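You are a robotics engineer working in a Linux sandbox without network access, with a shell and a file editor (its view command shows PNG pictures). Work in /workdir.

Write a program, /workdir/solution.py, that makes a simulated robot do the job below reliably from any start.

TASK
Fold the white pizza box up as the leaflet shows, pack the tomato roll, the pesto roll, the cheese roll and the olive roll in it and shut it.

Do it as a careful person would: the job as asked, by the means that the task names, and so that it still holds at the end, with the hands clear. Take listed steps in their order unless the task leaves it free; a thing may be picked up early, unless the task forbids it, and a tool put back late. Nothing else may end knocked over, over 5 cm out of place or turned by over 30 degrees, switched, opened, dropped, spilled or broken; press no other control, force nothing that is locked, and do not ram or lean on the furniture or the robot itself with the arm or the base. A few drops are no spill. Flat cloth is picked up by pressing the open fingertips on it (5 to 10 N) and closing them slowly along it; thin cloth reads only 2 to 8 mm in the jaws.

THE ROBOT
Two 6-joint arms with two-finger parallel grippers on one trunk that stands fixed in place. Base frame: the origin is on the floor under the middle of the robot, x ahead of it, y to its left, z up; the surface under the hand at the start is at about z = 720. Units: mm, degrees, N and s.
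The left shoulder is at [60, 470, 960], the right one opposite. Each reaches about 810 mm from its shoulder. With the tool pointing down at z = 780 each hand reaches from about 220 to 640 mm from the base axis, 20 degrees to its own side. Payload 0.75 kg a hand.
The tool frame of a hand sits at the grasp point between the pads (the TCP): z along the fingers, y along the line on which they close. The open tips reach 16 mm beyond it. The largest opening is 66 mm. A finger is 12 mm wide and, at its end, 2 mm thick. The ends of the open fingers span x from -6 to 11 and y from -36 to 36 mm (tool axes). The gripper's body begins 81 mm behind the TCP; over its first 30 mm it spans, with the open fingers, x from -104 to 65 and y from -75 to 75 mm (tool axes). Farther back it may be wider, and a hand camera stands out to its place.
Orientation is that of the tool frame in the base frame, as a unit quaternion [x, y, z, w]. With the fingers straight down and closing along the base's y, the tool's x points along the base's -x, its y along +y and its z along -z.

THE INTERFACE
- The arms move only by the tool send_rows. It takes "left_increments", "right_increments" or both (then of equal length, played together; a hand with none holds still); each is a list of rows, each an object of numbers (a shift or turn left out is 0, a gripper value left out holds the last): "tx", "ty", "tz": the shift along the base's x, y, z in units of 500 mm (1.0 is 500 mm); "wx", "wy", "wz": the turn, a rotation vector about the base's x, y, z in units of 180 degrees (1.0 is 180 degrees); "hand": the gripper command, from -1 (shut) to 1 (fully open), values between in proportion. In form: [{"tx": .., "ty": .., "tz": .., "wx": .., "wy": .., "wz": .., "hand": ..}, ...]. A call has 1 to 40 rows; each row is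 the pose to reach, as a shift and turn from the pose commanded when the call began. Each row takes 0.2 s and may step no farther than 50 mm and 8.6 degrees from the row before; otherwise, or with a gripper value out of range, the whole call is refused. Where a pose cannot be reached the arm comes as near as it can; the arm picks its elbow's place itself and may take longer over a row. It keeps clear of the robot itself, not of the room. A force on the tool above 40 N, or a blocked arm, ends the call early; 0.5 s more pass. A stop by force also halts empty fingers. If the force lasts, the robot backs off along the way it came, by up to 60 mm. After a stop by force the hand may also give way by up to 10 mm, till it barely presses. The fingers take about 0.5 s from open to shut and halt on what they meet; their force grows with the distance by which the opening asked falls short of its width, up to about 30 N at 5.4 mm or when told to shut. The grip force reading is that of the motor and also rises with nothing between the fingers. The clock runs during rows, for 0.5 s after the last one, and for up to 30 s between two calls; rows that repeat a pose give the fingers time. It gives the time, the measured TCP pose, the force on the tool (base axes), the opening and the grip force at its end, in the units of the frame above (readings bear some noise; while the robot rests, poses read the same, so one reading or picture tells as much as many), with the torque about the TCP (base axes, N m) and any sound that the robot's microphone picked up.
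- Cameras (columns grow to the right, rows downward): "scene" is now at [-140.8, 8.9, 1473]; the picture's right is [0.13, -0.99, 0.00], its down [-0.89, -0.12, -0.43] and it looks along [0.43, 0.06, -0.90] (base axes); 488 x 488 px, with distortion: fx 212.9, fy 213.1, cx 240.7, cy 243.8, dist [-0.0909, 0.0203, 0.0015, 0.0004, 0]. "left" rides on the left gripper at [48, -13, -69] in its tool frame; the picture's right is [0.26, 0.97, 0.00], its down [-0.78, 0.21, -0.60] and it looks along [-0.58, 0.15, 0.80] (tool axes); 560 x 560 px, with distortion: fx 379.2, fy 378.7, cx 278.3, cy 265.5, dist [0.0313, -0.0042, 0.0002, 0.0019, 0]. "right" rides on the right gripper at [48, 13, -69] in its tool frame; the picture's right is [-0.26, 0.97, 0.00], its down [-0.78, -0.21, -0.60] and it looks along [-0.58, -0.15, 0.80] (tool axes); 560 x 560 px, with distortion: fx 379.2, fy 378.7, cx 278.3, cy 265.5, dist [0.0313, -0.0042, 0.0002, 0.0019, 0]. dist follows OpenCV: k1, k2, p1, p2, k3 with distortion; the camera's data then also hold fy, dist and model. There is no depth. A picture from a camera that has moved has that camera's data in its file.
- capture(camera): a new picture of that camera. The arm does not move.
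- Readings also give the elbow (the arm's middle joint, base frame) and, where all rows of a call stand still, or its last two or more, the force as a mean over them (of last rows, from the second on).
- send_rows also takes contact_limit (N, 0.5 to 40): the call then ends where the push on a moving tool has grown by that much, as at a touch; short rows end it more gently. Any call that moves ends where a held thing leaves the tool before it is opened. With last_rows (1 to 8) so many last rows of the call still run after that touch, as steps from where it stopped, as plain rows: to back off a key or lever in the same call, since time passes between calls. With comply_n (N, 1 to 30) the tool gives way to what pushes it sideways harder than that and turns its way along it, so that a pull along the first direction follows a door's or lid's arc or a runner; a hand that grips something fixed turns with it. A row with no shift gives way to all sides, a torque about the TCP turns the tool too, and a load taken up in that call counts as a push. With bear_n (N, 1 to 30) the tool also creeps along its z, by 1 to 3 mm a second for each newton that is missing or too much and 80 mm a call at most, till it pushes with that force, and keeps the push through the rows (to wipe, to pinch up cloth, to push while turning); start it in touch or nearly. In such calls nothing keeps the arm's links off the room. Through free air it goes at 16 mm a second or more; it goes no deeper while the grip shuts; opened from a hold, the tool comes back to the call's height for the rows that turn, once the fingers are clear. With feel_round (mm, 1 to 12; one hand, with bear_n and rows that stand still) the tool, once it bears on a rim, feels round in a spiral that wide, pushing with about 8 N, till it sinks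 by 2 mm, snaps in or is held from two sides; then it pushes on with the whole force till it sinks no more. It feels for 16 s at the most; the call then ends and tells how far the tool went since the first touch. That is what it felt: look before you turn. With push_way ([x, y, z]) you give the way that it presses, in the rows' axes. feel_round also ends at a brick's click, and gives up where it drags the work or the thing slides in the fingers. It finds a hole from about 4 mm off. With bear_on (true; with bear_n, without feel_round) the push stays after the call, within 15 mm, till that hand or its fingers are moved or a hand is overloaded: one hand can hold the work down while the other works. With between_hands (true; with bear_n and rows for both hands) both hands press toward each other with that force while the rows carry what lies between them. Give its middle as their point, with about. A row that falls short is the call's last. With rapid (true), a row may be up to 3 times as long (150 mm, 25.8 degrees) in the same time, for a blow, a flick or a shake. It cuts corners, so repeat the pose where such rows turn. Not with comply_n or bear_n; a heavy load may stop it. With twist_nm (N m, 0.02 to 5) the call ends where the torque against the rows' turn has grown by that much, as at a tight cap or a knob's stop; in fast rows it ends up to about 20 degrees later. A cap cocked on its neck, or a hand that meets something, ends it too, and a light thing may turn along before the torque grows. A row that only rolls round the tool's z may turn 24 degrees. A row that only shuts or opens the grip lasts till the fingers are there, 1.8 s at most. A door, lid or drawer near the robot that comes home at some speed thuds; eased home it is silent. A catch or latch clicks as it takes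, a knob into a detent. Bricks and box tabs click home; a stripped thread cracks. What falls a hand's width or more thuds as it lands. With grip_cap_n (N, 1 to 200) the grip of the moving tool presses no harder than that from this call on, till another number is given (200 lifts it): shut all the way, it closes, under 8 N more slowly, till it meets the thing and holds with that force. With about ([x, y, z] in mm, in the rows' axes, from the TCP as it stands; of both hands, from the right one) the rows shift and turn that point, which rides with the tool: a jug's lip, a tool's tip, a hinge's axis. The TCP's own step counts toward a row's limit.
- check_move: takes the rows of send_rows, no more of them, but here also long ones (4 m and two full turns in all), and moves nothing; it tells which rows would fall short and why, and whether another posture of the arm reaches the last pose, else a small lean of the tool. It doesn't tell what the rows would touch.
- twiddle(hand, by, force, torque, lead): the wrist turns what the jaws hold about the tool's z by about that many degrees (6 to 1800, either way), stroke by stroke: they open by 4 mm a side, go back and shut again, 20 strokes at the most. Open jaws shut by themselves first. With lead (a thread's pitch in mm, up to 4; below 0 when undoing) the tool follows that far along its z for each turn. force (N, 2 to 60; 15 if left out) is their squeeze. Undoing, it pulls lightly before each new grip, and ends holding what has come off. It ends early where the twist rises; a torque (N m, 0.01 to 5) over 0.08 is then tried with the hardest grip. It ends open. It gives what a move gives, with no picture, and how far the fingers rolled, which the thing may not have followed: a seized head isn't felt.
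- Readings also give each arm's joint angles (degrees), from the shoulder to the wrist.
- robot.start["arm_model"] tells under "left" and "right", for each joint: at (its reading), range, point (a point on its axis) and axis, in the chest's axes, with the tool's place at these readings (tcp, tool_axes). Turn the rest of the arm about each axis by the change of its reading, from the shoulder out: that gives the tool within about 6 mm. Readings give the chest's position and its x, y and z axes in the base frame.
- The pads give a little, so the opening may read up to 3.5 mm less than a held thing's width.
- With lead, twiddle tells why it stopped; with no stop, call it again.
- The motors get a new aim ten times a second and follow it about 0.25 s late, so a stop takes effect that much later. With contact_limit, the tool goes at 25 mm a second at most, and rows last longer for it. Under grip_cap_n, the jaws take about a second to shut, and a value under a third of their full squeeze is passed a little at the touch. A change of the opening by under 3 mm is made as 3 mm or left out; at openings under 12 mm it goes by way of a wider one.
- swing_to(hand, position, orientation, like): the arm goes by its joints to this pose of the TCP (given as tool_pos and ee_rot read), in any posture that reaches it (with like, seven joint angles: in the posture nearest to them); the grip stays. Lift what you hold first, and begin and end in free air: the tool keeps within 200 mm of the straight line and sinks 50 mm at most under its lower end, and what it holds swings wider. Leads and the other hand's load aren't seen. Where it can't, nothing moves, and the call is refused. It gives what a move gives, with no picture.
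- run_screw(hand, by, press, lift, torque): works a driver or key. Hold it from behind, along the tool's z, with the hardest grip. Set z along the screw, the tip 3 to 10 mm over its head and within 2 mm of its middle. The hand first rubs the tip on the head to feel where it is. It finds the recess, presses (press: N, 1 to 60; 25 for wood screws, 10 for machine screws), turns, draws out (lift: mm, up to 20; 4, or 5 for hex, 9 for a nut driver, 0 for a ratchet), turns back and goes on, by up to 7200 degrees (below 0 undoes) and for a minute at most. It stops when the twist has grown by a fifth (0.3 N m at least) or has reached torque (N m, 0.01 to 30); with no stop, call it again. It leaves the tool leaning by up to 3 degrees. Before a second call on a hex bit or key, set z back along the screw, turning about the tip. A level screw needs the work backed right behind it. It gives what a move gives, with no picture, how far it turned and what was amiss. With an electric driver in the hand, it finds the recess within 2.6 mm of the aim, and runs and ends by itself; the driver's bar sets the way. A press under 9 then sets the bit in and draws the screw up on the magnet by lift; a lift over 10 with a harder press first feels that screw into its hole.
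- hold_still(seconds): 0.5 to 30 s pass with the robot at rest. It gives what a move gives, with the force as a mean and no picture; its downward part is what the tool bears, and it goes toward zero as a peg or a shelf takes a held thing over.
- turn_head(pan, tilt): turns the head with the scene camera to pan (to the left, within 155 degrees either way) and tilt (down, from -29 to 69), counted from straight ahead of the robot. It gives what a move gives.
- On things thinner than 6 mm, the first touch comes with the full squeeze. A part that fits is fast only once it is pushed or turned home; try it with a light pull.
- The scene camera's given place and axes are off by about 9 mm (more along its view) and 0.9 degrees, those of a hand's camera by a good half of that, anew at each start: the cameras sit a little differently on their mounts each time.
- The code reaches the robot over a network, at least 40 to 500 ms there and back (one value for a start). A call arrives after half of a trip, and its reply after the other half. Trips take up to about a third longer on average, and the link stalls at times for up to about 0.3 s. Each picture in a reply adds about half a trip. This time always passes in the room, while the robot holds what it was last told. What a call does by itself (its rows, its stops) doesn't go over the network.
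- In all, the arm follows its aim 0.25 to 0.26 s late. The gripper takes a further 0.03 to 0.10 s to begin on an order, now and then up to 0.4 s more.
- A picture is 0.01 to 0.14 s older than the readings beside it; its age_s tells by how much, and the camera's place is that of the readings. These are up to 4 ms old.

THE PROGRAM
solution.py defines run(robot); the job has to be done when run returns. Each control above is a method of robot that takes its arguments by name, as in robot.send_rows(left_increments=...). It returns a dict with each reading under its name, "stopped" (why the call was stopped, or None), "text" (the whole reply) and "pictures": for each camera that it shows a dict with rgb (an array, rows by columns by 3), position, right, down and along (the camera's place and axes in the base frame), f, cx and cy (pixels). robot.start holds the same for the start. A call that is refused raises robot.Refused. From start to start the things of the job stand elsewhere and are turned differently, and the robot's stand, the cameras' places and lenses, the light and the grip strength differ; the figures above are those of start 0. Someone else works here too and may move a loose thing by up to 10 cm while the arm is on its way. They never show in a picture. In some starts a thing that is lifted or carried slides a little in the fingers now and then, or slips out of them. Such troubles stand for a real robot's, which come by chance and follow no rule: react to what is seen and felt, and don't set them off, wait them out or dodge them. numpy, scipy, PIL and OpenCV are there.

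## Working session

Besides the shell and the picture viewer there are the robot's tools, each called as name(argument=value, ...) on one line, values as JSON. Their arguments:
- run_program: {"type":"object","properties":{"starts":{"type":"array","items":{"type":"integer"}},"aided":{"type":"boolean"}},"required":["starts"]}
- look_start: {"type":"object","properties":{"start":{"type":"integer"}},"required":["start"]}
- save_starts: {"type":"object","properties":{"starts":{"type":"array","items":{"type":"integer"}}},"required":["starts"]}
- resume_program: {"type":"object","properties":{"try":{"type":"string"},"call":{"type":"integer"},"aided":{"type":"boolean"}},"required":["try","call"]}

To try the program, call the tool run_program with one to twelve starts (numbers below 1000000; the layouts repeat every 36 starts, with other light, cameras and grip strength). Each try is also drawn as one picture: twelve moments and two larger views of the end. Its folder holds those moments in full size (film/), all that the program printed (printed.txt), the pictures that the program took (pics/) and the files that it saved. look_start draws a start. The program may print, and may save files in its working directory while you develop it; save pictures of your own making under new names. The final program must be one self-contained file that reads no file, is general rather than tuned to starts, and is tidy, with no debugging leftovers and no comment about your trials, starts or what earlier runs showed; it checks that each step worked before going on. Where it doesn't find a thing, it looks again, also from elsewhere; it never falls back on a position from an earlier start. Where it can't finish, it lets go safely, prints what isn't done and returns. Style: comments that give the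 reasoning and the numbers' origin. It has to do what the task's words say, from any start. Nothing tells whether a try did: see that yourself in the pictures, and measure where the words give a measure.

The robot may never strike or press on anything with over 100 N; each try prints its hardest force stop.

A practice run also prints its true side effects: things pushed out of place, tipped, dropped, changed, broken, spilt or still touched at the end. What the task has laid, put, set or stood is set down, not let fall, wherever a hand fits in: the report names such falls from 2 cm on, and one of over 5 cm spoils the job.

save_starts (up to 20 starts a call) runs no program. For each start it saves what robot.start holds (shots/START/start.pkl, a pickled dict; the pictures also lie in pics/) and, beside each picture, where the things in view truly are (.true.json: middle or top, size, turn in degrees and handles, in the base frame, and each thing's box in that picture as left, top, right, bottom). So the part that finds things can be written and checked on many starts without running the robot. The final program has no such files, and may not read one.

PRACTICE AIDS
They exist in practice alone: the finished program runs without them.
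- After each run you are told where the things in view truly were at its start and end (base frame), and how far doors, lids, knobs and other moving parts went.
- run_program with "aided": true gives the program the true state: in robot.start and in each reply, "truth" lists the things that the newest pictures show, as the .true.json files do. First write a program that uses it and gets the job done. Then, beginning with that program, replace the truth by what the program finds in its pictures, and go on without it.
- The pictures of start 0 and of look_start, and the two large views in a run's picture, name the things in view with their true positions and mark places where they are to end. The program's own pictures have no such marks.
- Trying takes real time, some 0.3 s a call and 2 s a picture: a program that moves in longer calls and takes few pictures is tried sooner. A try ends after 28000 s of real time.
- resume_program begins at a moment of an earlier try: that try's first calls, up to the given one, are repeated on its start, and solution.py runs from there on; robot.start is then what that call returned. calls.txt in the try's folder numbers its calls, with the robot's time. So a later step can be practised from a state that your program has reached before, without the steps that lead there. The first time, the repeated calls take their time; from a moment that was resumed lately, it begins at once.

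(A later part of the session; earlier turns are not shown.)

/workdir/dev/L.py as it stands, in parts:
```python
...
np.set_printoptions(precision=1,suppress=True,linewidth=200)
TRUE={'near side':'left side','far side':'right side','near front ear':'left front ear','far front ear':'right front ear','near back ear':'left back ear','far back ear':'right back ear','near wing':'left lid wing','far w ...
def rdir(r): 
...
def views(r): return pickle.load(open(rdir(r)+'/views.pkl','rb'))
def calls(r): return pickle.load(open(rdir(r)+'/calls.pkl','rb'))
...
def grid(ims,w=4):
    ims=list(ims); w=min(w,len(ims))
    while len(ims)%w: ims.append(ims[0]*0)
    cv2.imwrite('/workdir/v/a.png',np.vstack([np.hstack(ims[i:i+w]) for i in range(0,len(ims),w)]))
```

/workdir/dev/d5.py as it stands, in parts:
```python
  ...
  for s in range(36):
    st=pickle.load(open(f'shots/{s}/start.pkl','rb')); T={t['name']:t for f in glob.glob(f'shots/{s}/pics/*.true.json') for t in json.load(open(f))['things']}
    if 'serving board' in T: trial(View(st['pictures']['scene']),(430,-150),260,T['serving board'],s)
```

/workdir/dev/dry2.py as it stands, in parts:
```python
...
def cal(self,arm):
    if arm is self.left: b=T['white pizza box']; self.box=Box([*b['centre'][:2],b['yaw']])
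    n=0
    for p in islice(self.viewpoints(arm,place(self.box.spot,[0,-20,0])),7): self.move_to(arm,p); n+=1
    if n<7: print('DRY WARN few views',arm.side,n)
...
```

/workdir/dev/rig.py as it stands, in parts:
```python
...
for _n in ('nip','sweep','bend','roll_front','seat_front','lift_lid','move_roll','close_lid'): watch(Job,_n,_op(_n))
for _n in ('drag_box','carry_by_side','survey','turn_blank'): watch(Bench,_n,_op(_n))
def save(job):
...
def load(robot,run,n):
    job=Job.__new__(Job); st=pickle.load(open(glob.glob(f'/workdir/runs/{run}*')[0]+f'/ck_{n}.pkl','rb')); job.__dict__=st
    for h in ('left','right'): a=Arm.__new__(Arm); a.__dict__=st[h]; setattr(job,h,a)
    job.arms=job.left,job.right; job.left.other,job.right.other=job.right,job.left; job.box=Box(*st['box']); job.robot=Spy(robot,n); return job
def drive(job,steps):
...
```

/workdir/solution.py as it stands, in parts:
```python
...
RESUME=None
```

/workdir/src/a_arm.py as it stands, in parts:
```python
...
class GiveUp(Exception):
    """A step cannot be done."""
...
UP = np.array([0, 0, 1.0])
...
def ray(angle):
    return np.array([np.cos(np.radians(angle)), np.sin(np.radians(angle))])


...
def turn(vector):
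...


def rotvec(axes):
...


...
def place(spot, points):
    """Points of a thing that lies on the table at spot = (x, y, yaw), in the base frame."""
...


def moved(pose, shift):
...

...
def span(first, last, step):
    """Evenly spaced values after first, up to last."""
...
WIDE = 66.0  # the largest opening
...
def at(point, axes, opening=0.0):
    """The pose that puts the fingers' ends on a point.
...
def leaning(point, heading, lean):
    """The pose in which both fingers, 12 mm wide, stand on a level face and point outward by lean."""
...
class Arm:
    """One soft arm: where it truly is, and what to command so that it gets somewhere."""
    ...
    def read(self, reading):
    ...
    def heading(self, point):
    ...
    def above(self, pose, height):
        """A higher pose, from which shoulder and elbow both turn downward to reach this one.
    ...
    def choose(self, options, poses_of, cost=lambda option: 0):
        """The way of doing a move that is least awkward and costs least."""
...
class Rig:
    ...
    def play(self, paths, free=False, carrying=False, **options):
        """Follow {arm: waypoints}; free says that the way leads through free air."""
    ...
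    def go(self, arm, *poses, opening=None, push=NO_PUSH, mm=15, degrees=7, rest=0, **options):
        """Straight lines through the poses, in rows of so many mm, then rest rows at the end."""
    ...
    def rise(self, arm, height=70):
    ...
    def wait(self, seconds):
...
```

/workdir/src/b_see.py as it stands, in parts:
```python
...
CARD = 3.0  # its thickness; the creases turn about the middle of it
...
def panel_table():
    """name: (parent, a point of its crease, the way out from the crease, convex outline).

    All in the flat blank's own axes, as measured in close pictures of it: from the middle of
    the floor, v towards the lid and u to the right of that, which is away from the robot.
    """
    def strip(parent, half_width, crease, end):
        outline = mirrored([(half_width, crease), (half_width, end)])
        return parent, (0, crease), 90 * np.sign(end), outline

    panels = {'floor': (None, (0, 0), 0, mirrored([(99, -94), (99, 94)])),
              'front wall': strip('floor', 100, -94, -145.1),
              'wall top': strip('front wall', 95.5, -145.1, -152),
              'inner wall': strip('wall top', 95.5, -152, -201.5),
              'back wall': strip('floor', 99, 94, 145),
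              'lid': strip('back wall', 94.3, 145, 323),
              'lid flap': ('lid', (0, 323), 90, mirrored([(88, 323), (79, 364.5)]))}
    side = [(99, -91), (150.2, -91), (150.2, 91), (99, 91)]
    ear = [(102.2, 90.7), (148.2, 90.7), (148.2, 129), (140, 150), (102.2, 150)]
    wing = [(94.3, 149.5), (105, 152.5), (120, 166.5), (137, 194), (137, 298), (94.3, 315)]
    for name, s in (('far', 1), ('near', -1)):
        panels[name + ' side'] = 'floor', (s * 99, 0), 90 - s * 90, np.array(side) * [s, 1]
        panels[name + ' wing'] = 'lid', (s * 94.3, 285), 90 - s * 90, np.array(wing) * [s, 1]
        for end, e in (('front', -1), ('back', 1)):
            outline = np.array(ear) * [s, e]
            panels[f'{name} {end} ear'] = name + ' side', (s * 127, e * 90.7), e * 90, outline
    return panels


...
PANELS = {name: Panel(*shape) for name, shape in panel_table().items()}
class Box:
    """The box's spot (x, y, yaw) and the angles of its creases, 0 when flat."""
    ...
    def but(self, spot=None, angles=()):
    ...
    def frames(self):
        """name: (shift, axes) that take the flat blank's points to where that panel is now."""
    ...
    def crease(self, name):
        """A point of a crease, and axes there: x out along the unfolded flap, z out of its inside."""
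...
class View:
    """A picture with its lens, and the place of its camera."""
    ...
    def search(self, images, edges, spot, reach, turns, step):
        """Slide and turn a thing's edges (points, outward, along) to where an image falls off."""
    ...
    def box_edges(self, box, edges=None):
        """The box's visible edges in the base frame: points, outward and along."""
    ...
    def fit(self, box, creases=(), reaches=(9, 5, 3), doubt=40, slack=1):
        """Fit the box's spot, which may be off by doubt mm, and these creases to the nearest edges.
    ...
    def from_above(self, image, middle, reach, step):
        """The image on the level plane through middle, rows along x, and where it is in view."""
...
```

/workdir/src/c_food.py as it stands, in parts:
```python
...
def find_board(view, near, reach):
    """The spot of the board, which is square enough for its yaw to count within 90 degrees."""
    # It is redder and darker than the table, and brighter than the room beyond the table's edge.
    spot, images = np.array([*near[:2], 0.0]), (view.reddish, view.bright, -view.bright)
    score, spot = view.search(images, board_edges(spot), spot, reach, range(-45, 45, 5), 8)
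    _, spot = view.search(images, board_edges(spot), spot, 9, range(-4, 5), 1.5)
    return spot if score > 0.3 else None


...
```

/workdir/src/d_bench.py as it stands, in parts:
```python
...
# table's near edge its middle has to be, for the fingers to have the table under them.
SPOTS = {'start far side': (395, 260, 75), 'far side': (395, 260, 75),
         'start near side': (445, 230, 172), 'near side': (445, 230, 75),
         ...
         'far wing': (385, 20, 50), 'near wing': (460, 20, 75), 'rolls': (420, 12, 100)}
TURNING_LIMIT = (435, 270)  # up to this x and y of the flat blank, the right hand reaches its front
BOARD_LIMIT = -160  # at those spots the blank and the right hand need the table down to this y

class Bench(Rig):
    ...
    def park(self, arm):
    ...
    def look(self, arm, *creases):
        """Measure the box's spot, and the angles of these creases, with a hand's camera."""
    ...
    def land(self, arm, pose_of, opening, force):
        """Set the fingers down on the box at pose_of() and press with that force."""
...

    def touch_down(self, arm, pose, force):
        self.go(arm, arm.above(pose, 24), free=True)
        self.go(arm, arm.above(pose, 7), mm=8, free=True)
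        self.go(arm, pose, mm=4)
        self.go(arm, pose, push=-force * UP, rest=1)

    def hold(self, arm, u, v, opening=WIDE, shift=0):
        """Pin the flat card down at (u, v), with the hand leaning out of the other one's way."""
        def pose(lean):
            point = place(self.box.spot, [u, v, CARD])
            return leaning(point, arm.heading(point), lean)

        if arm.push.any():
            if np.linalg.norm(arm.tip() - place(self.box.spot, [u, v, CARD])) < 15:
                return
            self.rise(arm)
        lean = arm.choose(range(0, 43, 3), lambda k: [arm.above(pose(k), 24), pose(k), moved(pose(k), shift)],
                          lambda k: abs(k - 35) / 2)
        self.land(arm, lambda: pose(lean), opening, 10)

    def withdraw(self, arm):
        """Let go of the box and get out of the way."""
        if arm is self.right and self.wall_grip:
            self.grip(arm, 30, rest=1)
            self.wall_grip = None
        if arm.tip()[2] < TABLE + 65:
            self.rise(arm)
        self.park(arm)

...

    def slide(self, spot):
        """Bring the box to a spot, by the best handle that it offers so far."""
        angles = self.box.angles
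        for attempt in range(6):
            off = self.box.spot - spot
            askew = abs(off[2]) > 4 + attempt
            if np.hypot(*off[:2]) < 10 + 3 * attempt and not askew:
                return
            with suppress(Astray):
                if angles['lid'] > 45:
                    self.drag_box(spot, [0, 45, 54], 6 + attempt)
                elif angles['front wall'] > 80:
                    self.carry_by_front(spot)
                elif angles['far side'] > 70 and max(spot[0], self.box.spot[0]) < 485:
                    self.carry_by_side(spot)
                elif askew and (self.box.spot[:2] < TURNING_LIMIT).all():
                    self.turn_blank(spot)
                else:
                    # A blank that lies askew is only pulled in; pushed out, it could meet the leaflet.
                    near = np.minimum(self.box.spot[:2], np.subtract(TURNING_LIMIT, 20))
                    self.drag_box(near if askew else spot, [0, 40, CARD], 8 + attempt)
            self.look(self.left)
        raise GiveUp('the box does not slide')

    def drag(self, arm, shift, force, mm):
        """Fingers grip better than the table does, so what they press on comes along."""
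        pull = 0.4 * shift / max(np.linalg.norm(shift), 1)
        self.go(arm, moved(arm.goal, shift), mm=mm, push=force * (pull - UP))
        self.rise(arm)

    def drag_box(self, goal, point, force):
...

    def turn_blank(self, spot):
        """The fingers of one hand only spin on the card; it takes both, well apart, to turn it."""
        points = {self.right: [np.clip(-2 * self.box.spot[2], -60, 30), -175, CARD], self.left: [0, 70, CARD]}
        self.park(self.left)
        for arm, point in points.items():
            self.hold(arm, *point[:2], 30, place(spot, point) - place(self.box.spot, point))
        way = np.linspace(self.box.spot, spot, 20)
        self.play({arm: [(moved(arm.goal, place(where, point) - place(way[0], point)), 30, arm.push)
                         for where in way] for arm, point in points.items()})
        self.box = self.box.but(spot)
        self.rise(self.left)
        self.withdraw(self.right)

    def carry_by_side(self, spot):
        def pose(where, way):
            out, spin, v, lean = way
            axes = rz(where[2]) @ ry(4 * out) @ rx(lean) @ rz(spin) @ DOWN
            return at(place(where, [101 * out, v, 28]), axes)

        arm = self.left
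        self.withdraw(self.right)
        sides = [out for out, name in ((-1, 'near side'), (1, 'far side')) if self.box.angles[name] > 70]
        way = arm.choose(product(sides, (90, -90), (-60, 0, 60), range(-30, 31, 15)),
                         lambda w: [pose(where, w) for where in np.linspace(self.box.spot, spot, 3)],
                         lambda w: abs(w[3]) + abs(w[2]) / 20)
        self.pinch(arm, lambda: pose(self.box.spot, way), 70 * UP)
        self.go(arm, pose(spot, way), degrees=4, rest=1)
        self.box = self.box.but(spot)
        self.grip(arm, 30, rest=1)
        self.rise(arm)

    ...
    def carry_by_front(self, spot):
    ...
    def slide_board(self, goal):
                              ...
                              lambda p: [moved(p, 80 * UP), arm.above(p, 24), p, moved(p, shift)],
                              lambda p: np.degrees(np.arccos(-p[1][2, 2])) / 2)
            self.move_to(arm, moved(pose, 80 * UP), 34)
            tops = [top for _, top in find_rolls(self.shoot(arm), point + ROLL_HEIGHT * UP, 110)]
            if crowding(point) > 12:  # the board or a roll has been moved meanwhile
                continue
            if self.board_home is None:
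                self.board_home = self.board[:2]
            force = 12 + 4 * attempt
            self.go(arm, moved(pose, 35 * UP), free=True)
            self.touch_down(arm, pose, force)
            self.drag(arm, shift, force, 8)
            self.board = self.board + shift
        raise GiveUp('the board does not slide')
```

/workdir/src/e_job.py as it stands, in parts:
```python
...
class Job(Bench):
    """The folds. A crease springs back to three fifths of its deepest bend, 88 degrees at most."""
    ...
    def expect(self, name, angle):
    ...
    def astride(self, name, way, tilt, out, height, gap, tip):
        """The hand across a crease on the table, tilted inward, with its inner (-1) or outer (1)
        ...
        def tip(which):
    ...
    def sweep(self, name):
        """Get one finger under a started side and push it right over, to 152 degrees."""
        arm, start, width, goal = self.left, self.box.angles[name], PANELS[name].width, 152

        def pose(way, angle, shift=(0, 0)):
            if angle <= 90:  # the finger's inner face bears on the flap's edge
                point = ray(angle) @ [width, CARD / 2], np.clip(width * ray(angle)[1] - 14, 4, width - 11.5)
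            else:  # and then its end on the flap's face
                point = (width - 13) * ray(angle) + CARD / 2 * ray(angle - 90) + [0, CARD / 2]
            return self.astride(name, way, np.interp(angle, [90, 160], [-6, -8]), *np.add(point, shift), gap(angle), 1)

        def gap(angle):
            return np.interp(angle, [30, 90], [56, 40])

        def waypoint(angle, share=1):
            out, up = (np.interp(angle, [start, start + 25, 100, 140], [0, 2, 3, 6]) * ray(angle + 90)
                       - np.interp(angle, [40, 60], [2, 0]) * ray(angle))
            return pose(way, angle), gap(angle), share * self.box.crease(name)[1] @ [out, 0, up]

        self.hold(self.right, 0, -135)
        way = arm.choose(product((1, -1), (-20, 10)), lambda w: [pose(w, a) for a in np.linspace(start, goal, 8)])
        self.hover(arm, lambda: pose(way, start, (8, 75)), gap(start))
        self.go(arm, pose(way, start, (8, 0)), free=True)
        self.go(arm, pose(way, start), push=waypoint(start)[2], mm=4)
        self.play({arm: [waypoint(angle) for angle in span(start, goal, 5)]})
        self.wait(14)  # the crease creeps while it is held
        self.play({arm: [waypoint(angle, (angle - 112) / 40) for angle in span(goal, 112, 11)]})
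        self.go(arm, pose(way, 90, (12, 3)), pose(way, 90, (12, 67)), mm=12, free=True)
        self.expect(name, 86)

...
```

```bash
cd /workdir && python3 - <<'E'
def sub(f,a,b,n=1):
    s=open(f).read(); assert s.count(a)>=1,(f,a); open(f,'w').write(s.replace(a,b) if n==0 else s.replace(a,b,n))
def between(f,a,b,new):
    s=open(f).read(); i=s.index(a); j=s.index(b,i); open(f,'w').write(s[:i]+new+s[j:])
F='src/c_food.py'; B='src/d_bench.py'
sub(F,'(view.reddish, view.bright, -view.bright)','(view.reddish, view.bright)')
sub(F,'It is redder and darker than the table','It is redder than the table')
sub(F,'return spot if score > 0.3 else None','return spot if score > 0.42 else None')
between(B,'    def touch_down','    def withdraw','''    def touch_down(self, arm, pose, force):
        self.go(arm, arm.above(pose, 24), free=True)
        self.go(arm, arm.above(pose, 7), mm=8, free=True)
        self.go(arm, pose, push=-2 * UP, mm=4)
        # The push counts from the height at which the fingers have come to rest.
        self.go(arm, moved(pose, (arm.pose()[0] - pose[0]) * UP), push=-force * UP, rest=1)

    def pinning(self, arm, point):
        """The pose that pins the card down at a point, leaning out of the other hand's way."""
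        def pose(way):
            return leaning(point, arm.heading(point) + way[0], way[1])

        return pose(arm.choose(product((0, -25, 25), range(0, 43, 3)),
                               lambda w: [arm.above(pose(w), 24), pose(w)],
                               lambda w: abs(w[0]) + abs(w[1] - 35) / 2))

    def hold(self, arm, u, v, opening=WIDE):
        if arm.push.any():
            if np.linalg.norm(arm.tip() - place(self.box.spot, [u, v, CARD])) < 15:
                return
            self.rise(arm)
        self.land(arm, lambda: self.pinning(arm, place(self.box.spot, [u, v, CARD])), opening, 10)

''')
between(B,'    def turn_blank','    def carry_by_side','''    def turn_blank(self, spot):
        """The fingers of one hand only spin on the card; it takes both, well apart, to turn it."""
        points = {self.right: [np.clip(-2 * self.box.spot[2], -60, 60), -175, CARD], self.left: [0, 70, CARD]}
        self.park(self.left)
        for arm, point in points.items():
            self.hold(arm, *point[:2], 30)
        paths = {}
        for arm, point in points.items():
            start, axes = arm.tip(), arm.goal[1]
            spin = rotvec(self.pinning(arm, place(spot, point))[1] @ axes.T)
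            paths[arm] = [(at(start + place(where, point) - place(self.box.spot, point), turn(share * spin) @ axes),
                           30, arm.push) for where, share in zip(np.linspace(self.box.spot, spot, 20), np.linspace(0, 1, 20))]
        self.play(paths)
        self.box = self.box.but(spot)
        self.rise(self.left)
        self.withdraw(self.right)

''')
sub(B,'''                elif askew and (self.box.spot[:2] < TURNING_LIMIT).all():
                    self.turn_blank(spot)
                else:
                    # A blank that lies askew is only pulled in; pushed out, it could meet the leaflet.
                    near = np.minimum(self.box.spot[:2], np.subtract(TURNING_LIMIT, 20))
                    self.drag_box(near if askew else spot, [0, 40, CARD], 8 + attempt)
''','''                elif askew and abs(turnable - self.box.spot[:2]).max() < 18:
                    self.turn_blank(spot)
                else:
                    self.drag_box(turnable if askew else spot, [0, 40, CARD], 8 + attempt)
''')
sub(B,'''            askew = abs(off[2]) > 4 + attempt
''','''            askew, turnable = abs(off[2]) > 4 + attempt, np.clip(self.box.spot[:2], *TURNING_AREA)
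''')
between(B,'TURNING_LIMIT =','BOARD_LIMIT','''TURNING_AREA = (375, 100), (415, 250)  # within these (x, y), both hands reach the blank at any yaw
''')
sub(B,'force = 12 + 4 * attempt','force = 10 + 2 * attempt')
sub('dev/dry2.py',"self.box=Box([*b['centre'][:2],b['yaw']])","self.box=Box(np.add([*b['centre'][:2],b['yaw']],eval(os.environ.get('OFF','0'))))")
E
cat > dev/x2.py <<'E'

_steps=Job.steps
Job.steps=lambda self:_steps(self)[:3]
E
X=x2 dev/mk; for o in '(-15,10,0)' '(12,-10,0)'; do seq 0 35 | OFF=$o xargs -P2 -I{} sh -c 'python3 dev/dry2.py {} | grep -E "FAILED|WARN" | sed "s/^/{} /"'; done
```

```text
7  survey   DRY WARN call 14 right {'straight'} [ 92.  46.  45. -23.  73.  62.]
26  surveyDRY WARN few views right 6
26  surveyDRY WARN few views right 6
```

```bash
cd /workdir && X=x1 dev/mk to_far
```

```text
(no output)
```

run_program(starts=[26,111], aided=true)

```text
start 26: the program ran to its end; ended at 256 s after 148 calls; force stops 0; side effects: roll board was pushed out of place; picture: runs/064_start26/film.png
truly, at the start (base frame, mm): white pizza box middle [510.0, 374.0, 721.0], turned 34.0 degrees; tomato roll middle [505.0, -56.0, 742.0], turned -108.0 degrees; white pizza box inside top [509.0, 375.0, 723.0], turned 34.0 degrees; pesto roll middle [532.0, 29.0, 742.0], turned -28.0 degrees; cheese roll middle [413.0, -27.0, 742.0], turned 52.0 degrees; olive roll middle [441.0, 59.0, 742.0], turned 132.0 degrees; white pizza box left side middle [406.0, 305.0, 721.0], turned to 0.0 degrees (shut 90.0, open 0.0); white pizza box left back ear middle [340.0, 404.0, 721.0], turned to 0.0 degrees (shut 90.0, open 0.0); serving board middle [473.0, 1.0, 726.0], turned -108.0 degrees; white pizza box left front ear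 middle [472.0, 205.0, 721.0], turned to -0.0 degrees (shut 90.0, open 0.0); white pizza box back wall middle [444.0, 474.0, 721.0], turned to -0.0 degrees (shut 90.0, open 0.0); white pizza box front wall middle [576.0, 274.0, 721.0], turned to -0.0 degrees (shut 90.0, open 0.0); white pizza box wall top middle [592.0, 250.0, 721.0], turned to -0.0 degrees (shut 90.0, open 0.0); white pizza box left lid wing middle [283.0, 509.0, 721.0], turned to 0.0 degrees (shut 90.0, open 0.0); white pizza box inner wall middle [608.0, 226.0, 721.0], turned to -0.0 degrees (shut 90.0, open 0.0); white pizza box lid middle [380.0, 569.0, 721.0], turned to 0.0 degrees (shut 90.0, open 0.0)
truly, at the end (base frame, mm): white pizza box middle [399.0, 251.0, 722.0], turned 12.0 degrees; tomato roll middle [432.0, -337.0, 742.0], turned -110.0 degrees; white pizza box inside top [398.0, 253.0, 723.0], turned 12.0 degrees; pesto roll middle [463.0, -253.0, 742.0], turned -30.0 degrees; cheese roll middle [342.0, -304.0, 742.0], turned 50.0 degrees; olive roll middle [373.0, -220.0, 742.0], turned 130.0 degrees; white pizza box left back ear middle [252.0, 341.0, 722.0], turned to 0.0 degrees (shut 90.0, open 0.0); white pizza box left side middle [277.0, 225.0, 722.0], turned to 0.0 degrees (shut 90.0, open 0.0); white pizza box back wall middle [373.0, 368.0, 721.0], turned to -0.0 degrees (shut 90.0, open 0.0); white pizza box left lid wing middle [236.0, 459.0, 722.0], turned to 0.0 degrees (shut 90.0, open 0.0); white pizza box left front ear middle [303.0, 108.0, 722.0], turned to 0.0 degrees (shut 90.0, open 0.0); white pizza box lid middle [349.0, 480.0, 721.0], turned to 0.0 degrees (shut 90.0, open 0.0); white pizza box front wall middle [424.0, 134.0, 722.0], turned to 0.0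 degrees (shut 90.0, open 0.0); white pizza box wall top middle [430.0, 106.0, 722.0], turned to -0.1 degrees (shut 90.0, open 0.0); white pizza box right side middle [521.0, 278.0, 722.0], turned to 0.0 degrees (shut 90.0, open 0.0); white pizza box inner wall middle [436.0, 78.0, 721.0], turned to 0.0 degrees (shut 90.0, open 0.0)
truly, parts that move: white pizza box left side turns from 90 (shut) to 0 (open) degrees: 0 at the start, 0 to 0.1 on the way, 0 at the end; white pizza box left back ear turns from 90 (shut) to 0 (open) degrees: 0 at the start, 0 to 0 on the way, 0 at the end; white pizza box left front ear turns from 90 (shut) to 0 (open) degrees: -0 at the start, -0.1 to -0 on the way, 0 at the end; white pizza box back wall turns from 90 (shut) to 0 (open) degrees: -0 at the start, -0 to -0 on the way, -0 at the end; white pizza box front wall turns from 90 (shut) to 0 (open) degrees: -0 at the start, -0 to 0.1 on the way, 0 at the end; white pizza box wall top turns from 90 (shut) to 0 (open) degrees: -0 at the start, -0.1 to -0 on the way, -0.1 at the end; white pizza box left lid wing turns from 90 (shut) to 0 (open) degrees: 0 at the start, 0 to 0 on the way, 0 at the end; white pizza box inner wall turns from 90 (shut) to 0 (open) degrees: -0 at the start, -0 to 0.2 on the way, 0 at the end
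 survey 17cal [-0.   0.4 -0.6 -2.4  2.3 -0.5] [505.6 380.8  33.9]; 30cal [ 0.7  0.2 -0.9 -0.4 -0.2  2.7] [505.6 379.1  34.4]; edge 286.0;
== get_ready ck32 t58 [510.0, 374.0] y34 
 34board [470.   8. -17.] [473.0, 1.0]; 36board [471.   8. -17.] [473.0, 1.0]; 47board [ 403. -272.  -20.] [402.0, -278.0];
== make_room ck48 t87 [510.0, 374.0] y34 
 50lookl [-5  7  0]; drag_box 61lookl [-2  6  1]; drag_box 72lookl [-2  6  1]; turn_blank 91lookl [-3  6  1]; turn_blank 110lookl [-3  6  0]; turn_blank 129lookl [-3  6  0]; turn_blank 148lookl [-3  6  1];
FAILED 148 GiveUp('the box does not slide') ['to_far:1707', 'slide:1051'] [399.0, 251.0] y12

start 111: the program ran to its end; ended at 202 s after 109 calls; force stops 0; side effects: none; picture: runs/064_start111/film.png
truly, at the start (base frame, mm): white pizza box middle [356.0, 199.0, 721.0], turned -27.0 degrees; tomato roll middle [274.0, -241.0, 742.0], turned 101.0 degrees; white pizza box inside top [357.0, 200.0, 723.0], turned -27.0 degrees; pesto roll middle [292.0, -329.0, 742.0], turned -179.0 degrees; cheese roll middle [368.0, -223.0, 742.0], turned -99.0 degrees; olive roll middle [386.0, -311.0, 742.0], turned -19.0 degrees; white pizza box right front ear middle [412.0, 35.0, 721.0], turned to -0.0 degrees (shut 90.0, open 0.0); white pizza box wall top middle [288.0, 67.0, 721.0], turned to -0.0 degrees (shut 90.0, open 0.0); white pizza box inner wall middle [275.0, 42.0, 721.0], turned to -0.0 degrees (shut 90.0, open 0.0); serving board middle [330.0, -276.0, 726.0], turned 101.0 degrees; white pizza box front wall middle [301.0, 93.0, 721.0], turned to -0.0 degrees (shut 90.0, open 0.0); white pizza box right side middle [467.0, 142.0, 721.0], turned to 0.0 degrees (shut 90.0, open 0.0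); teal gym shorts middle [659.0, -324.0, 754.0], its own corners (two of the hem, then the upper outer ends) [[613.0, -314.0, 721.0], [622.0, -443.0, 721.0], [726.0, -442.0, 725.0], [752.0, -294.0, 722.0]], the middle of its top edge [679.0, -400.0, 721.0], 18% lying open; white pizza box left side middle [245.0, 256.0, 721.0], turned to 0.0 degrees (shut 90.0, open 0.0); white pizza box right back ear middle [521.0, 248.0, 721.0], turned to 0.0 degrees (shut 90.0, open 0.0); white pizza box back wall middle [411.0, 305.0, 721.0], turned to -0.0 degrees (shut 90.0, open 0.0)
truly, at the end (base frame, mm): white pizza box middle [400.0, 263.0, 722.0], turned -6.0 degrees; tomato roll middle [274.0, -241.0, 742.0], turned 101.0 degrees; white pizza box inside top [400.0, 264.0, 723.0], turned -6.0 degrees; pesto roll middle [292.0, -329.0, 742.0], turned -179.0 degrees; cheese roll middle [368.0, -223.0, 742.0], turned -99.0 degrees; olive roll middle [386.0, -311.0, 742.0], turned -19.0 degrees; white pizza box left lid wing middle [312.0, 512.0, 722.0], turned to 0.0 degrees (shut 90.0, open 0.0); white pizza box lid middle [425.0, 496.0, 721.0], turned to 0.0 degrees (shut 90.0, open 0.0); white pizza box left back ear middle [289.0, 395.0, 722.0], turned to 0.0 degrees (shut 90.0, open 0.0); white pizza box back wall middle [413.0, 382.0, 721.0], turned to -0.0 degrees (shut 90.0, open 0.0); white pizza box lid flap middle [437.0, 605.0, 721.0], turned to 0.0 degrees (shut 90.0, open 0.0); serving board middle [330.0, -276.0, 726.0], turned 101.0 degrees; white pizza box right lid wing middle [539.0, 486.0, 722.0], turned to 0.0 degrees (shut 90.0, open 0.0); white pizza box left side middle [276.0, 276.0, 722.0], turned to 0.0 degrees (shut 90.0, open 0.0); white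 pizza box right back ear middle [536.0, 368.0, 722.0], turned to 0.0 degrees (shut 90.0, open 0.0); white pizza box right side middle [523.0, 249.0, 722.0], turned to 0.0 degrees (shut 90.0, open 0.0)
truly, parts that move: white pizza box right front ear turns from 90 (shut) to 0 (open) degrees: -0 at the start, -0 to -0 on the way, 0 at the end; white pizza box wall top turns from 90 (shut) to 0 (open) degrees: -0 at the start, -0.1 to -0 on the way, -0 at the end; white pizza box inner wall turns from 90 (shut) to 0 (open) degrees: -0 at the start, -0 to 0.1 on the way, 0 at the end; white pizza box front wall turns from 90 (shut) to 0 (open) degrees: -0 at the start, -0 to 0.1 on the way, 0 at the end; white pizza box right side turns from 90 (shut) to 0 (open) degrees: 0 at the start, 0 to 0 on the way, 0 at the end; white pizza box left side turns from 90 (shut) to 0 (open) degrees: 0 at the start, 0 to 0 on the way, 0 at the end; white pizza box right back ear turns from 90 (shut) to 0 (open) degrees: 0 at the start, 0 to 0 on the way, 0 at the end; white pizza box back wall turns from 90 (shut) to 0 (open) degrees: -0 at the start, -0 to -0 on the way, -0 at the end
 survey 17cal [-0.1 -0.   0.1  2.   1.7  0.1] [345.9 194.5 -27.4]; 32cal [ 0.9  0.4  0.2 -2.5  1.3 -0.2] [348.3 195.3 -26.6]; edge 226.0;
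== get_ready ck34 t66 [356.0, 199.0] y-27 
 36board [ 336. -278.   12.] [330.0, -276.0];
== make_room ck37 t72 [356.0, 199.0] y-27 
 39lookl [-10  -5   0]; drag_box 50lookl [-10  -5   0]; turn_blank 69lookl [-9 -6  0]; turn_blank 88lookl [-9 -5  0]; turn_blank 107lookl [-10  -5   0];
== to_far ck107 t198 [400.0, 263.0] y-6 
END [400.0, 263.0] y-6
```

```bash
cd /workdir; cat > dev/tr3.py <<'E'
exec(open('/workdir/dev/L.py').read())
run,a,b=sys.argv[1],int(sys.argv[2]),int(sys.argv[3]); V=views(run)
def errs(side,n):
    c=[d for d in V if d['side']==side]; return ([d for d in c if d['n']<=n+3] or c)[-1]['errors'] if c else np.zeros(12)
for n,k,f,stack,r,T in calls(run):
    if a<=n<=b and k!='capture':
        o=[]
        for side in ('left','right'):
            arm=Arm.__new__(Arm); arm.side=side; arm.errors=errs(side,n); arm.read(r); o+=[arm.tip()-[0,0,720],np.array(r[side+'_contact_force']).round(),f'g{arm.gap:.0f}']
        print(n,[x for x in stack if x not in('send','play','go')][-1],*o,T.get('',[0,'??',0])[1][:2],T.get('',[0,0,0])[2])
E
python3 dev/tr3.py 064:26 73 110; python3 dev/tr3.py 064:111 52 69
```

```text
73 travel [335.4 467.7 285.6] [ -1.  -1. -10.] g66 [ 336.2 -474.   286. ] [ 0. -0. -8.] g66 [418.0, 247.0] 28.0
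74 travel [335.7 468.1 286.3] [ -1.  -1. -10.] g66 [451.2  78.4  75.4] [-12. -19.   4.] g30 [418.0, 247.0] 28.0
76 touch_down [335.7 468.1 286.3] [-1. -1. -9.] g66 [455.4  76.8  30.5] [-13. -17.   5.] g30 [418.0, 247.0] 28.0
77 touch_down [335.7 468.1 286.3] [-1. -1. -9.] g66 [454.8  71.9  16.3] [3. 4. 4.] g30 [418.0, 247.0] 28.0
78 touch_down [335.7 468.1 286.3] [-1. -2. -9.] g66 [453.9  69.9   7.9] [4. 3. 7.] g30 [419.0, 247.0] 28.0
79 touch_down [335.7 468.1 286.3] [ -1.  -0. -10.] g66 [452.9  68.3   7.3] [14. 20. 10.] g30 [418.0, 246.0] 28.0
80 travel [397.  306.   71.5] [ 5. -1.  6.] g30 [452.8  68.1   7.3] [14. 19. 10.] g30 [418.0, 246.0] 28.0
82 touch_down [393.4 306.2  25.8] [-10.   7.   5.] g30 [452.8  68.1   7.3] [15. 18. 10.] g30 [418.0, 246.0] 28.0
83 touch_down [385.6 310.6  10.1] [ 5. -4.  5.] g30 [452.8  68.1   7.3] [14. 18. 10.] g30 [418.0, 246.0] 28.0
84 touch_down [381.7 312.4   3.9] [ 7. -4. 14.] g30 [452.8  68.    7.2] [15. 18. 10.] g30 [418.0, 246.0] 28.0
85 touch_down [381.7 312.5   3.8] [ 4. -2. 14.] g30 [452.7  68.1   7.2] [13. 18. 11.] g30 [418.0, 246.0] 28.0
86 turn_blank [387.1 327.6   3.4] [ 2. -7. 22.] g30 [365.2  67.    4.2] [17.  7. 10.] g28 [411.0, 255.0] 20.0
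87 rise [386.8 327.   74.5] [-3.  2. -9.] g30 [353.5  72.3   4.3] [11.  6. 10.] g29 [405.0, 259.0] 19.0
88 rise [386.5 327.1  74.7] [ -3.   1. -11.] g30 [354.8  72.2  72.7] [-1. -1. -7.] g30 [404.0, 259.0] 18.0
89 travel [386.5 327.1  74.7] [ -3.   1. -10.] g30 [ 337.1 -472.1  283.9] [13.  1.  1.] g66 [404.0, 259.0] 18.0
90 travel [261.7 297.4 188.8] [12. -8. -2.] g66 [ 337.  -472.1  283.9] [13.  0.  2.] g66 [404.0, 259.0] 18.0
92 travel [336.5 470.  281.9] [-0. -2. -9.] g66 [ 337.  -472.1  283.9] [12.  0.  1.] g66 [404.0, 259.0] 18.0
93 travel [336.5 470.4 282.4] [  0.  -2. -10.] g66 [425.5  93.8  77.7] [-12. -19.   4.] g30 [404.0, 259.0] 18.0
95 touch_down [336.5 470.4 282.4] [ 2. -2. -9.] g66 [429.1  91.1  33.9] [-1. -2.  5.] g30 [404.0, 259.0] 18.0
96 touch_down [336.5 470.4 282.4] [ 1. -2. -8.] g66 [426.1  87.2  14.6] [2. 2. 4.] g30 [404.0, 259.0] 18.0
97 touch_down [336.5 470.4 282.5] [ 1. -0. -9.] g66 [424.8  86.1   7.2] [ 7. 11.  8.] g30 [404.0, 259.0] 18.0
98 touch_down [336.5 470.4 282.5] [ 1. -1. -9.] g66 [424.2  84.9   7.2] [ 3.  6. 10.] g30 [404.0, 258.0] 18.0
99 travel [393.5 325.8  72.5] [ 6. -1.  6.] g30 [424.2  84.7   7. ] [ 4.  7. 11.] g30 [404.0, 258.0] 18.0
101 touch_down [391.3 325.4  27.1] [ 4. -2.  5.] g30 [424.2  84.7   7. ] [ 4.  6. 11.] g30 [404.0, 258.0] 18.0
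102 touch_down [382.5 329.    9.9] [ 5. -2.  5.] g30 [424.2  84.7   7. ] [ 3.  7. 12.] g30 [404.0, 258.0] 18.0
103 touch_down [378.9 330.5   3.7] [ 6. -4. 14.] g30 [424.3  84.7   7.1] [4. 6. 9.] g30 [404.0, 258.0] 18.0
104 touch_down [378.9 330.6   3.7] [11. -6. 13.] g30 [424.2  84.7   7. ] [ 4.  6. 11.] g30 [404.0, 258.0] 18.0
105 turn_blank [386.2 330.2   3.4] [-16.   2.  25.] g30 [375.5  73.8   6.6] [14.  8. 10.] g30 [406.0, 255.0] 15.0
106 rise [388.4 329.4  74.2] [-3.  2. -9.] g30 [373.6  73.9   6.3] [13.  6. 12.] g30 [405.0, 256.0] 15.0
107 rise [388.3 329.4  74.7] [ -2.   0. -10.] g30 [375.4  73.2  75.4] [-1. -1. -9.] g30 [402.0, 253.0] 15.0
108 travel [388.3 329.4  74.7] [ -1.   1. -10.] g30 [ 334.4 -472.4  283. ] [11.  0.  1.] g66 [402.0, 253.0] 15.0
109 travel [263.9 300.6 189.7] [12. -6. -2.] g66 [ 334.2 -472.4  283. ] [ 8.  1. -0.] g66 [402.0, 253.0] 15.0
52 travel [335.7 470.1 283.3] [ 0.  0. -9.] g66 [340.3  21.4  75.6] [ -8. -14.   4.] g30 [379.0, 199.0] -27.0
54 touch_down [335.7 470.1 283.3] [ 2. -1. -9.] g66 [345.2  20.6  31.9] [2. 4. 5.] g30 [379.0, 199.0] -27.0
55 touch_down [335.7 470.1 283.3] [  2.  -0. -10.] g66 [342.4  15.8  12.9] [2. 4. 5.] g30 [379.0, 199.0] -27.0
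56 touch_down [335.8 470.1 283.3] [ 1. -2. -8.] g66 [339.6  10.9   2.1] [2. 5. 6.] g30 [379.0, 199.0] -27.0
57 touch_down [335.8 470.1 283.3] [ 2. -1. -9.] g66 [339.6  10.9   1.7] [ 1.  2. 12.] g30 [379.0, 199.0] -27.0
58 travel [409.9 250.5  75.6] [-11.   7.   4.] g30 [339.6  11.    1.7] [ 1.  1. 12.] g30 [379.0, 199.0] -27.0
60 touch_down [411.  249.   27.7] [ 3. -3.  6.] g30 [339.6  11.    1.7] [ 1.  2. 14.] g30 [379.0, 199.0] -27.0
61 touch_down [404.4 252.7  10.7] [ 3. -2.  6.] g30 [339.6  11.    1.7] [ 1.  0. 13.] g30 [379.0, 199.0] -27.0
62 touch_down [400.  255.3   2.4] [ 4. -3.  9.] g30 [339.7  11.    1.7] [ 2.  3. 13.] g30 [379.0, 199.0] -27.0
63 touch_down [400.1 255.3   2.2] [ 5. -4. 17.] g30 [339.7  11.    1.7] [ 1.  2. 12.] g30 [379.0, 199.0] -27.0
64 turn_blank [393.7 324.8   2.1] [  8. -10.  12.] g29 [440.9  83.2   1.8] [-18. -21.  20.] g30 [397.0, 256.0] -11.0
65 rise [394.4 322.7  72.9] [ -1.   0. -10.] g30 [441.4  83.5   1.8] [-15. -16.  19.] g30 [397.0, 256.0] -11.0
66 rise [394.4 322.7  73.5] [-2.  0. -9.] g30 [441.7  87.1  76.1] [ 9. 12. -6.] g30 [397.0, 256.0] -11.0
67 travel [394.4 322.7  73.5] [ -1.   0. -10.] g30 [ 336.5 -470.   284.8] [13.  0.  3.] g66 [397.0, 256.0] -11.0
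68 travel [263.5 296.3 194.4] [12. -8. -2.] g66 [ 336.5 -470.   284.8] [12.  1.  2.] g66 [397.0, 256.0] -11.0
```

```bash
cd /workdir && cat > /tmp/a.py <<'E'
exec(open('/workdir/dev/L.py').read())
import json
ims=[]
for s in range(36):
    st=pickle.load(open(f'shots/{s}/start.pkl','rb')); T={t['name']:t for f in glob.glob(f'shots/{s}/pics/*.true.json') for t in json.load(open(f))['things']}
    t=T['white pizza box']; print((s,*map(int,t['centre'][:2]),int(t['yaw'])),end=' ')
    if t['centre'][0]>412 and t['yaw']>-20: continue
    v=View(st['pictures']['scene']); box=Box([*t['centre'][:2],t['yaw']])
    b=v.fit(Box(v.search([v.white],v.box_edges(box),box.spot,44,range(-4,5,2),6)[1]),reaches=(3,2))[0]; off=b.spot-box.spot
    g,rgb,ok=v.from_above(v.rgb,np.array([520+off[0],300+off[1],720]),400,2)
    im=np.ascontiguousarray(rgb[::-1,::-1,::-1]).astype(np.uint8)
    for sp,c in (((385,245,t['yaw']),(0,0,255)),((445,230,0),(255,0,0))):
        bb=Box(sp,{'far side':90*(sp[0]==445)}); fr=bb.frames()
        for n,p in PANELS.items():
            for q in fr[n][0]+p.rim@fr[n][1].T:
                if q[0]>520: im[int(199-(q[0]-520)/2),int(np.clip(199-(q[1]-300)/2,0,399))]=c
    cv2.putText(im,str(s),(5,24),0,.7,(0,255,255),2); ims.append(im[60:300])
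grid(ims,4)
E
python3 /tmp/a.py
```

```text
(0, 465, 350, 6) (1, 388, 190, 5) (2, 366, 168, -3) (3, 356, 199, -27) (4, 400, 264, -30) (5, 475, 231, -15) (6, 422, 221, 16) (7, 449, 289, -18) (8, 421, 351, -11) (9, 447, 220, -1) (10, 367, 192, 19) (11, 351, 229, -4) (12, 446, 328, 4) (13, 471, 300, -10) (14, 457, 262, -20) (15, 415, 216, -30) (16, 413, 190, 13) (17, 451, 351, 2) (18, 471, 305, 34) (19, 538, 346, 5) (20, 503, 340, 16) (21, 533, 305, -2) (22, 455, 323, 21) (23, 414, 229, 32) (24, 424, 176, 15) (25, 400, 237, 20) (26, 510, 374, 34) (27, 410, 193, -12) (28, 397, 267, 23) (29, 485, 336, -21) (30, 443, 258, -17) (31, 459, 252, -14) (32, 468, 300, -4) (33, 450, 226, -24) (34, 529, 293, 11) (35, 417, 109, 4) 
```

View /workdir/v/a.png

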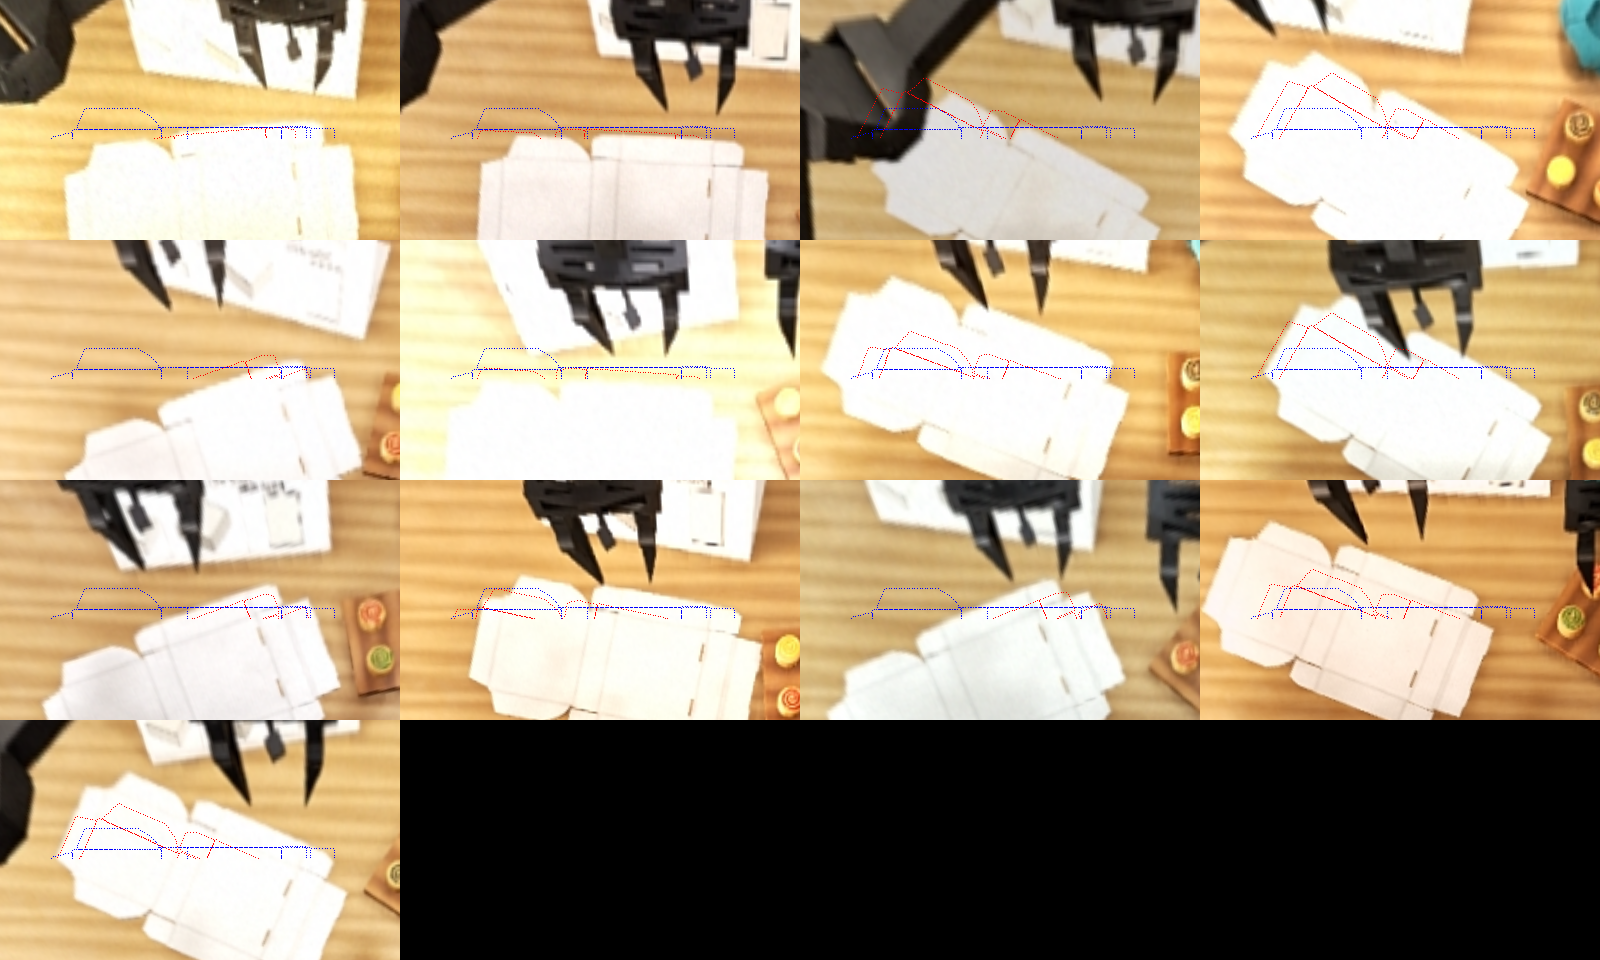

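```bash
cd /workdir && python3 - <<'E'
def sub(f,a,b,n=1):
    s=open(f).read(); assert s.count(a)>=1,(f,a); open(f,'w').write(s.replace(a,b) if n==0 else s.replace(a,b,n))
def between(f,a,b,new):
    s=open(f).read(); i=s.index(a); j=s.index(b,i); open(f,'w').write(s[:i]+new+s[j:])
B='src/d_bench.py'; J='src/e_job.py'
between(B,'    def turn_blank','    def carry_by_side','')
between(B,'TURNING_AREA =','BOARD_LIMIT','')
between(B,'    def slide(self, spot):','    def drag(','''    def slide(self, spot):
        """Bring the box to a spot. It can be turned only by a wall, and else keeps its yaw."""
        angles = self.box.angles
        for attempt in range(5):
            off, shut = self.box.spot - spot, angles['lid'] > 45
            by_wall = angles['far side'] > 70 and max(spot[0], self.box.spot[0]) < 485 and not shut
            if np.hypot(*off[:2]) < 10 + 3 * attempt and (abs(off[2]) < 3 + attempt or not by_wall):
                return
            with suppress(Astray):
                if not by_wall:
                    self.drag_box(spot, [0, 45, 54] if shut else [0, 40, CARD], 7 + attempt)
                elif angles['front wall'] > 80:
                    self.carry_by_front(spot)
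                else:
                    self.carry_by_side(spot)
            self.look(self.left)
        raise GiveUp('the box does not slide')

''')
sub(B,"'start far side': (395, 260, 75), 'far side': (395, 260, 75)","'start far side': (390, 250, 75), 'far side': (390, 250, 75)")
sub(J,"self.hold(self.right, 0, -135)","self.hold(self.right, np.clip(-2 * self.box.spot[2], -60, 60), -135)")
sub('dev/rig.py',",'turn_blank'","")
E
X=x2 dev/mk; for o in '(-15,10,3)' '(12,-10,-3)'; do seq 0 35 | OFF=$o xargs -P2 -I{} sh -c 'python3 dev/dry2.py {} | grep -E "FAILED|WARN" | sed "s/^/{} /"'; done
```

```text
3  drag_box   DRY WARN call 41 left {'jump'} [  41.   35.  120. -143.   17.   67.]
4  drag_box   DRY WARN call 51 left {'jump'} [  41.   35.  121. -150.   16.   72.]
7  survey   DRY WARN call 14 right {'straight'} [ 92.  46.  45. -22.  73.  62.]
15  drag_box   DRY WARN call 51 left {'jump'} [  41.   35.  121. -150.   16.   72.]
26  surveyDRY WARN few views right 6
33  drag_box   DRY WARN call 51 left {'jump'} [  41.   35.  120. -136.   17.   63.]
3  drag_box   DRY WARN call 41 left {'jump'} [ 34.  34. 123.   8. -16.  86.]
7  drag_box   DRY WARN call 51 left {'jump'} [  41.   35.  120. -136.   17.   63.]
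14  drag_box   DRY WARN call 51 left {'jump'} [  41.   35.  120. -140.   17.   66.]
26  surveyDRY WARN few views right 6
29  drag_box   DRY WARN call 51 left {'jump'} [  41.   35.  120. -143.   17.   67.]
30  drag_box   DRY WARN call 51 left {'jump'} [  41.   35.  119. -133.   18.   62.]
33  drag_box   DRY WARN call 51 left {'jump'} [  41.   35.  121. -150.   16.   72.]
```

```bash
cd /workdir && cat > dev/nipx.py <<'E'

def nipx(self,name,cap=10,force=12,bias=2.5,behind=7,tilts=(2,4,6),waits=3,reseat=False,step=3.5,lift=.6,squeeze=9):
    arm,angle=self.left,self.box.angles[name]; s=self.robot
    down=-force*UP; held=behind+ray(angle)@[PANELS[name].width,CARD/2]; gap=min(WIDE,held+7.5)
    def standing(way,tilt,out,gap): return self.astride(name,way,tilt,out,CARD,gap,-1)
    def tip(which):
        origin,axes=self.box.crease(name); return (arm.tip(which*way[0])-origin)@axes
    def note(t=''): print(f" {t}[{s.angles().get(name,np.nan):.1f} g{arm.gap:.1f} S{s.last['left_grasp_force']:.0f} z{tip(1)[2]+1.5:.1f}]",end='')
    way=arm.choose(product((1,-1),(0,-15,-30)),lambda w:[arm.above(standing(w,0,-behind,gap),24)]+[standing(w,tilt,-behind,held) for tilt in np.linspace(0,42,8)],lambda w:abs(w[1])/15)
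    print(f'\ncap{cap} f{force} b{bias} D{behind}',end='')
    self.land(arm,lambda:standing(way,0,-behind,gap),gap,force)
    out,_,inner_height=tip(-1)
    self.go(arm,self.astride(name,way,-6,out+gap-0.3,0,gap,1),push=down,degrees=3,rest=1); floor=tip(1)[2]+1.5; print(f' table{floor:.1f}',end='')
    level=np.clip(np.degrees((tip(1)[2]-inner_height)/gap),-4.5,-1)+lift
    self.go(arm,standing(way,level,out,gap),push=down,degrees=3)
    press=down-bias*self.box.crease(name)[1][:,0]
    self.go(arm,standing(way,level,out,held),opening=held-squeeze,grip_cap_n=cap,push=press,rest=3); note('c')
    out,held=tip(-1)[0],arm.gap
    if reseat: self.go(arm,standing(way,level-2,out,held),push=press,rest=1); note('r')
    last=level
    for t in tilts:
        self.play({arm:[(standing(way,k,out,held),held-squeeze,press) for k in span(last,t,step)]}); last=t; note(f't{t}')
        if s.last['left_grasp_force']<1: break
    else:
      for _ in range(waits):
        self.wait(1); note()
        if s.last['left_grasp_force']<1: break
    gaps=np.linspace(arm.gap,min(WIDE,arm.gap+12),5)[1:]
    self.play({arm:[(standing(way,last,out,g),g,share*press) for g,share in zip(gaps,(0.5,0.2,0,0))]},grip_cap_n=200)
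    self.go(arm,moved(arm.goal,8*UP),moved(arm.goal,70*UP),mm=12,free=True)
    self.expect(name,s.angles().get(name,0)); print(f' rest{self.box.angles[name]:.1f}',end='')
Job.nipx=nipx
def run(robot):
    job=load(robot,*RESUME); drive(job,[lambda:exp(job)])
E
cat dev/nipx.py > dev/x3.py; cat >> dev/x3.py <<'E'
def exp(j):
    for kw in (dict(),dict(cap=6),dict(cap=16,force=18),dict(reseat=True),dict(cap=6,reseat=True)): j.nipx('far side',**kw)
E
X=x3 dev/mk - 063_start127 74
```

```text
(no output)
```

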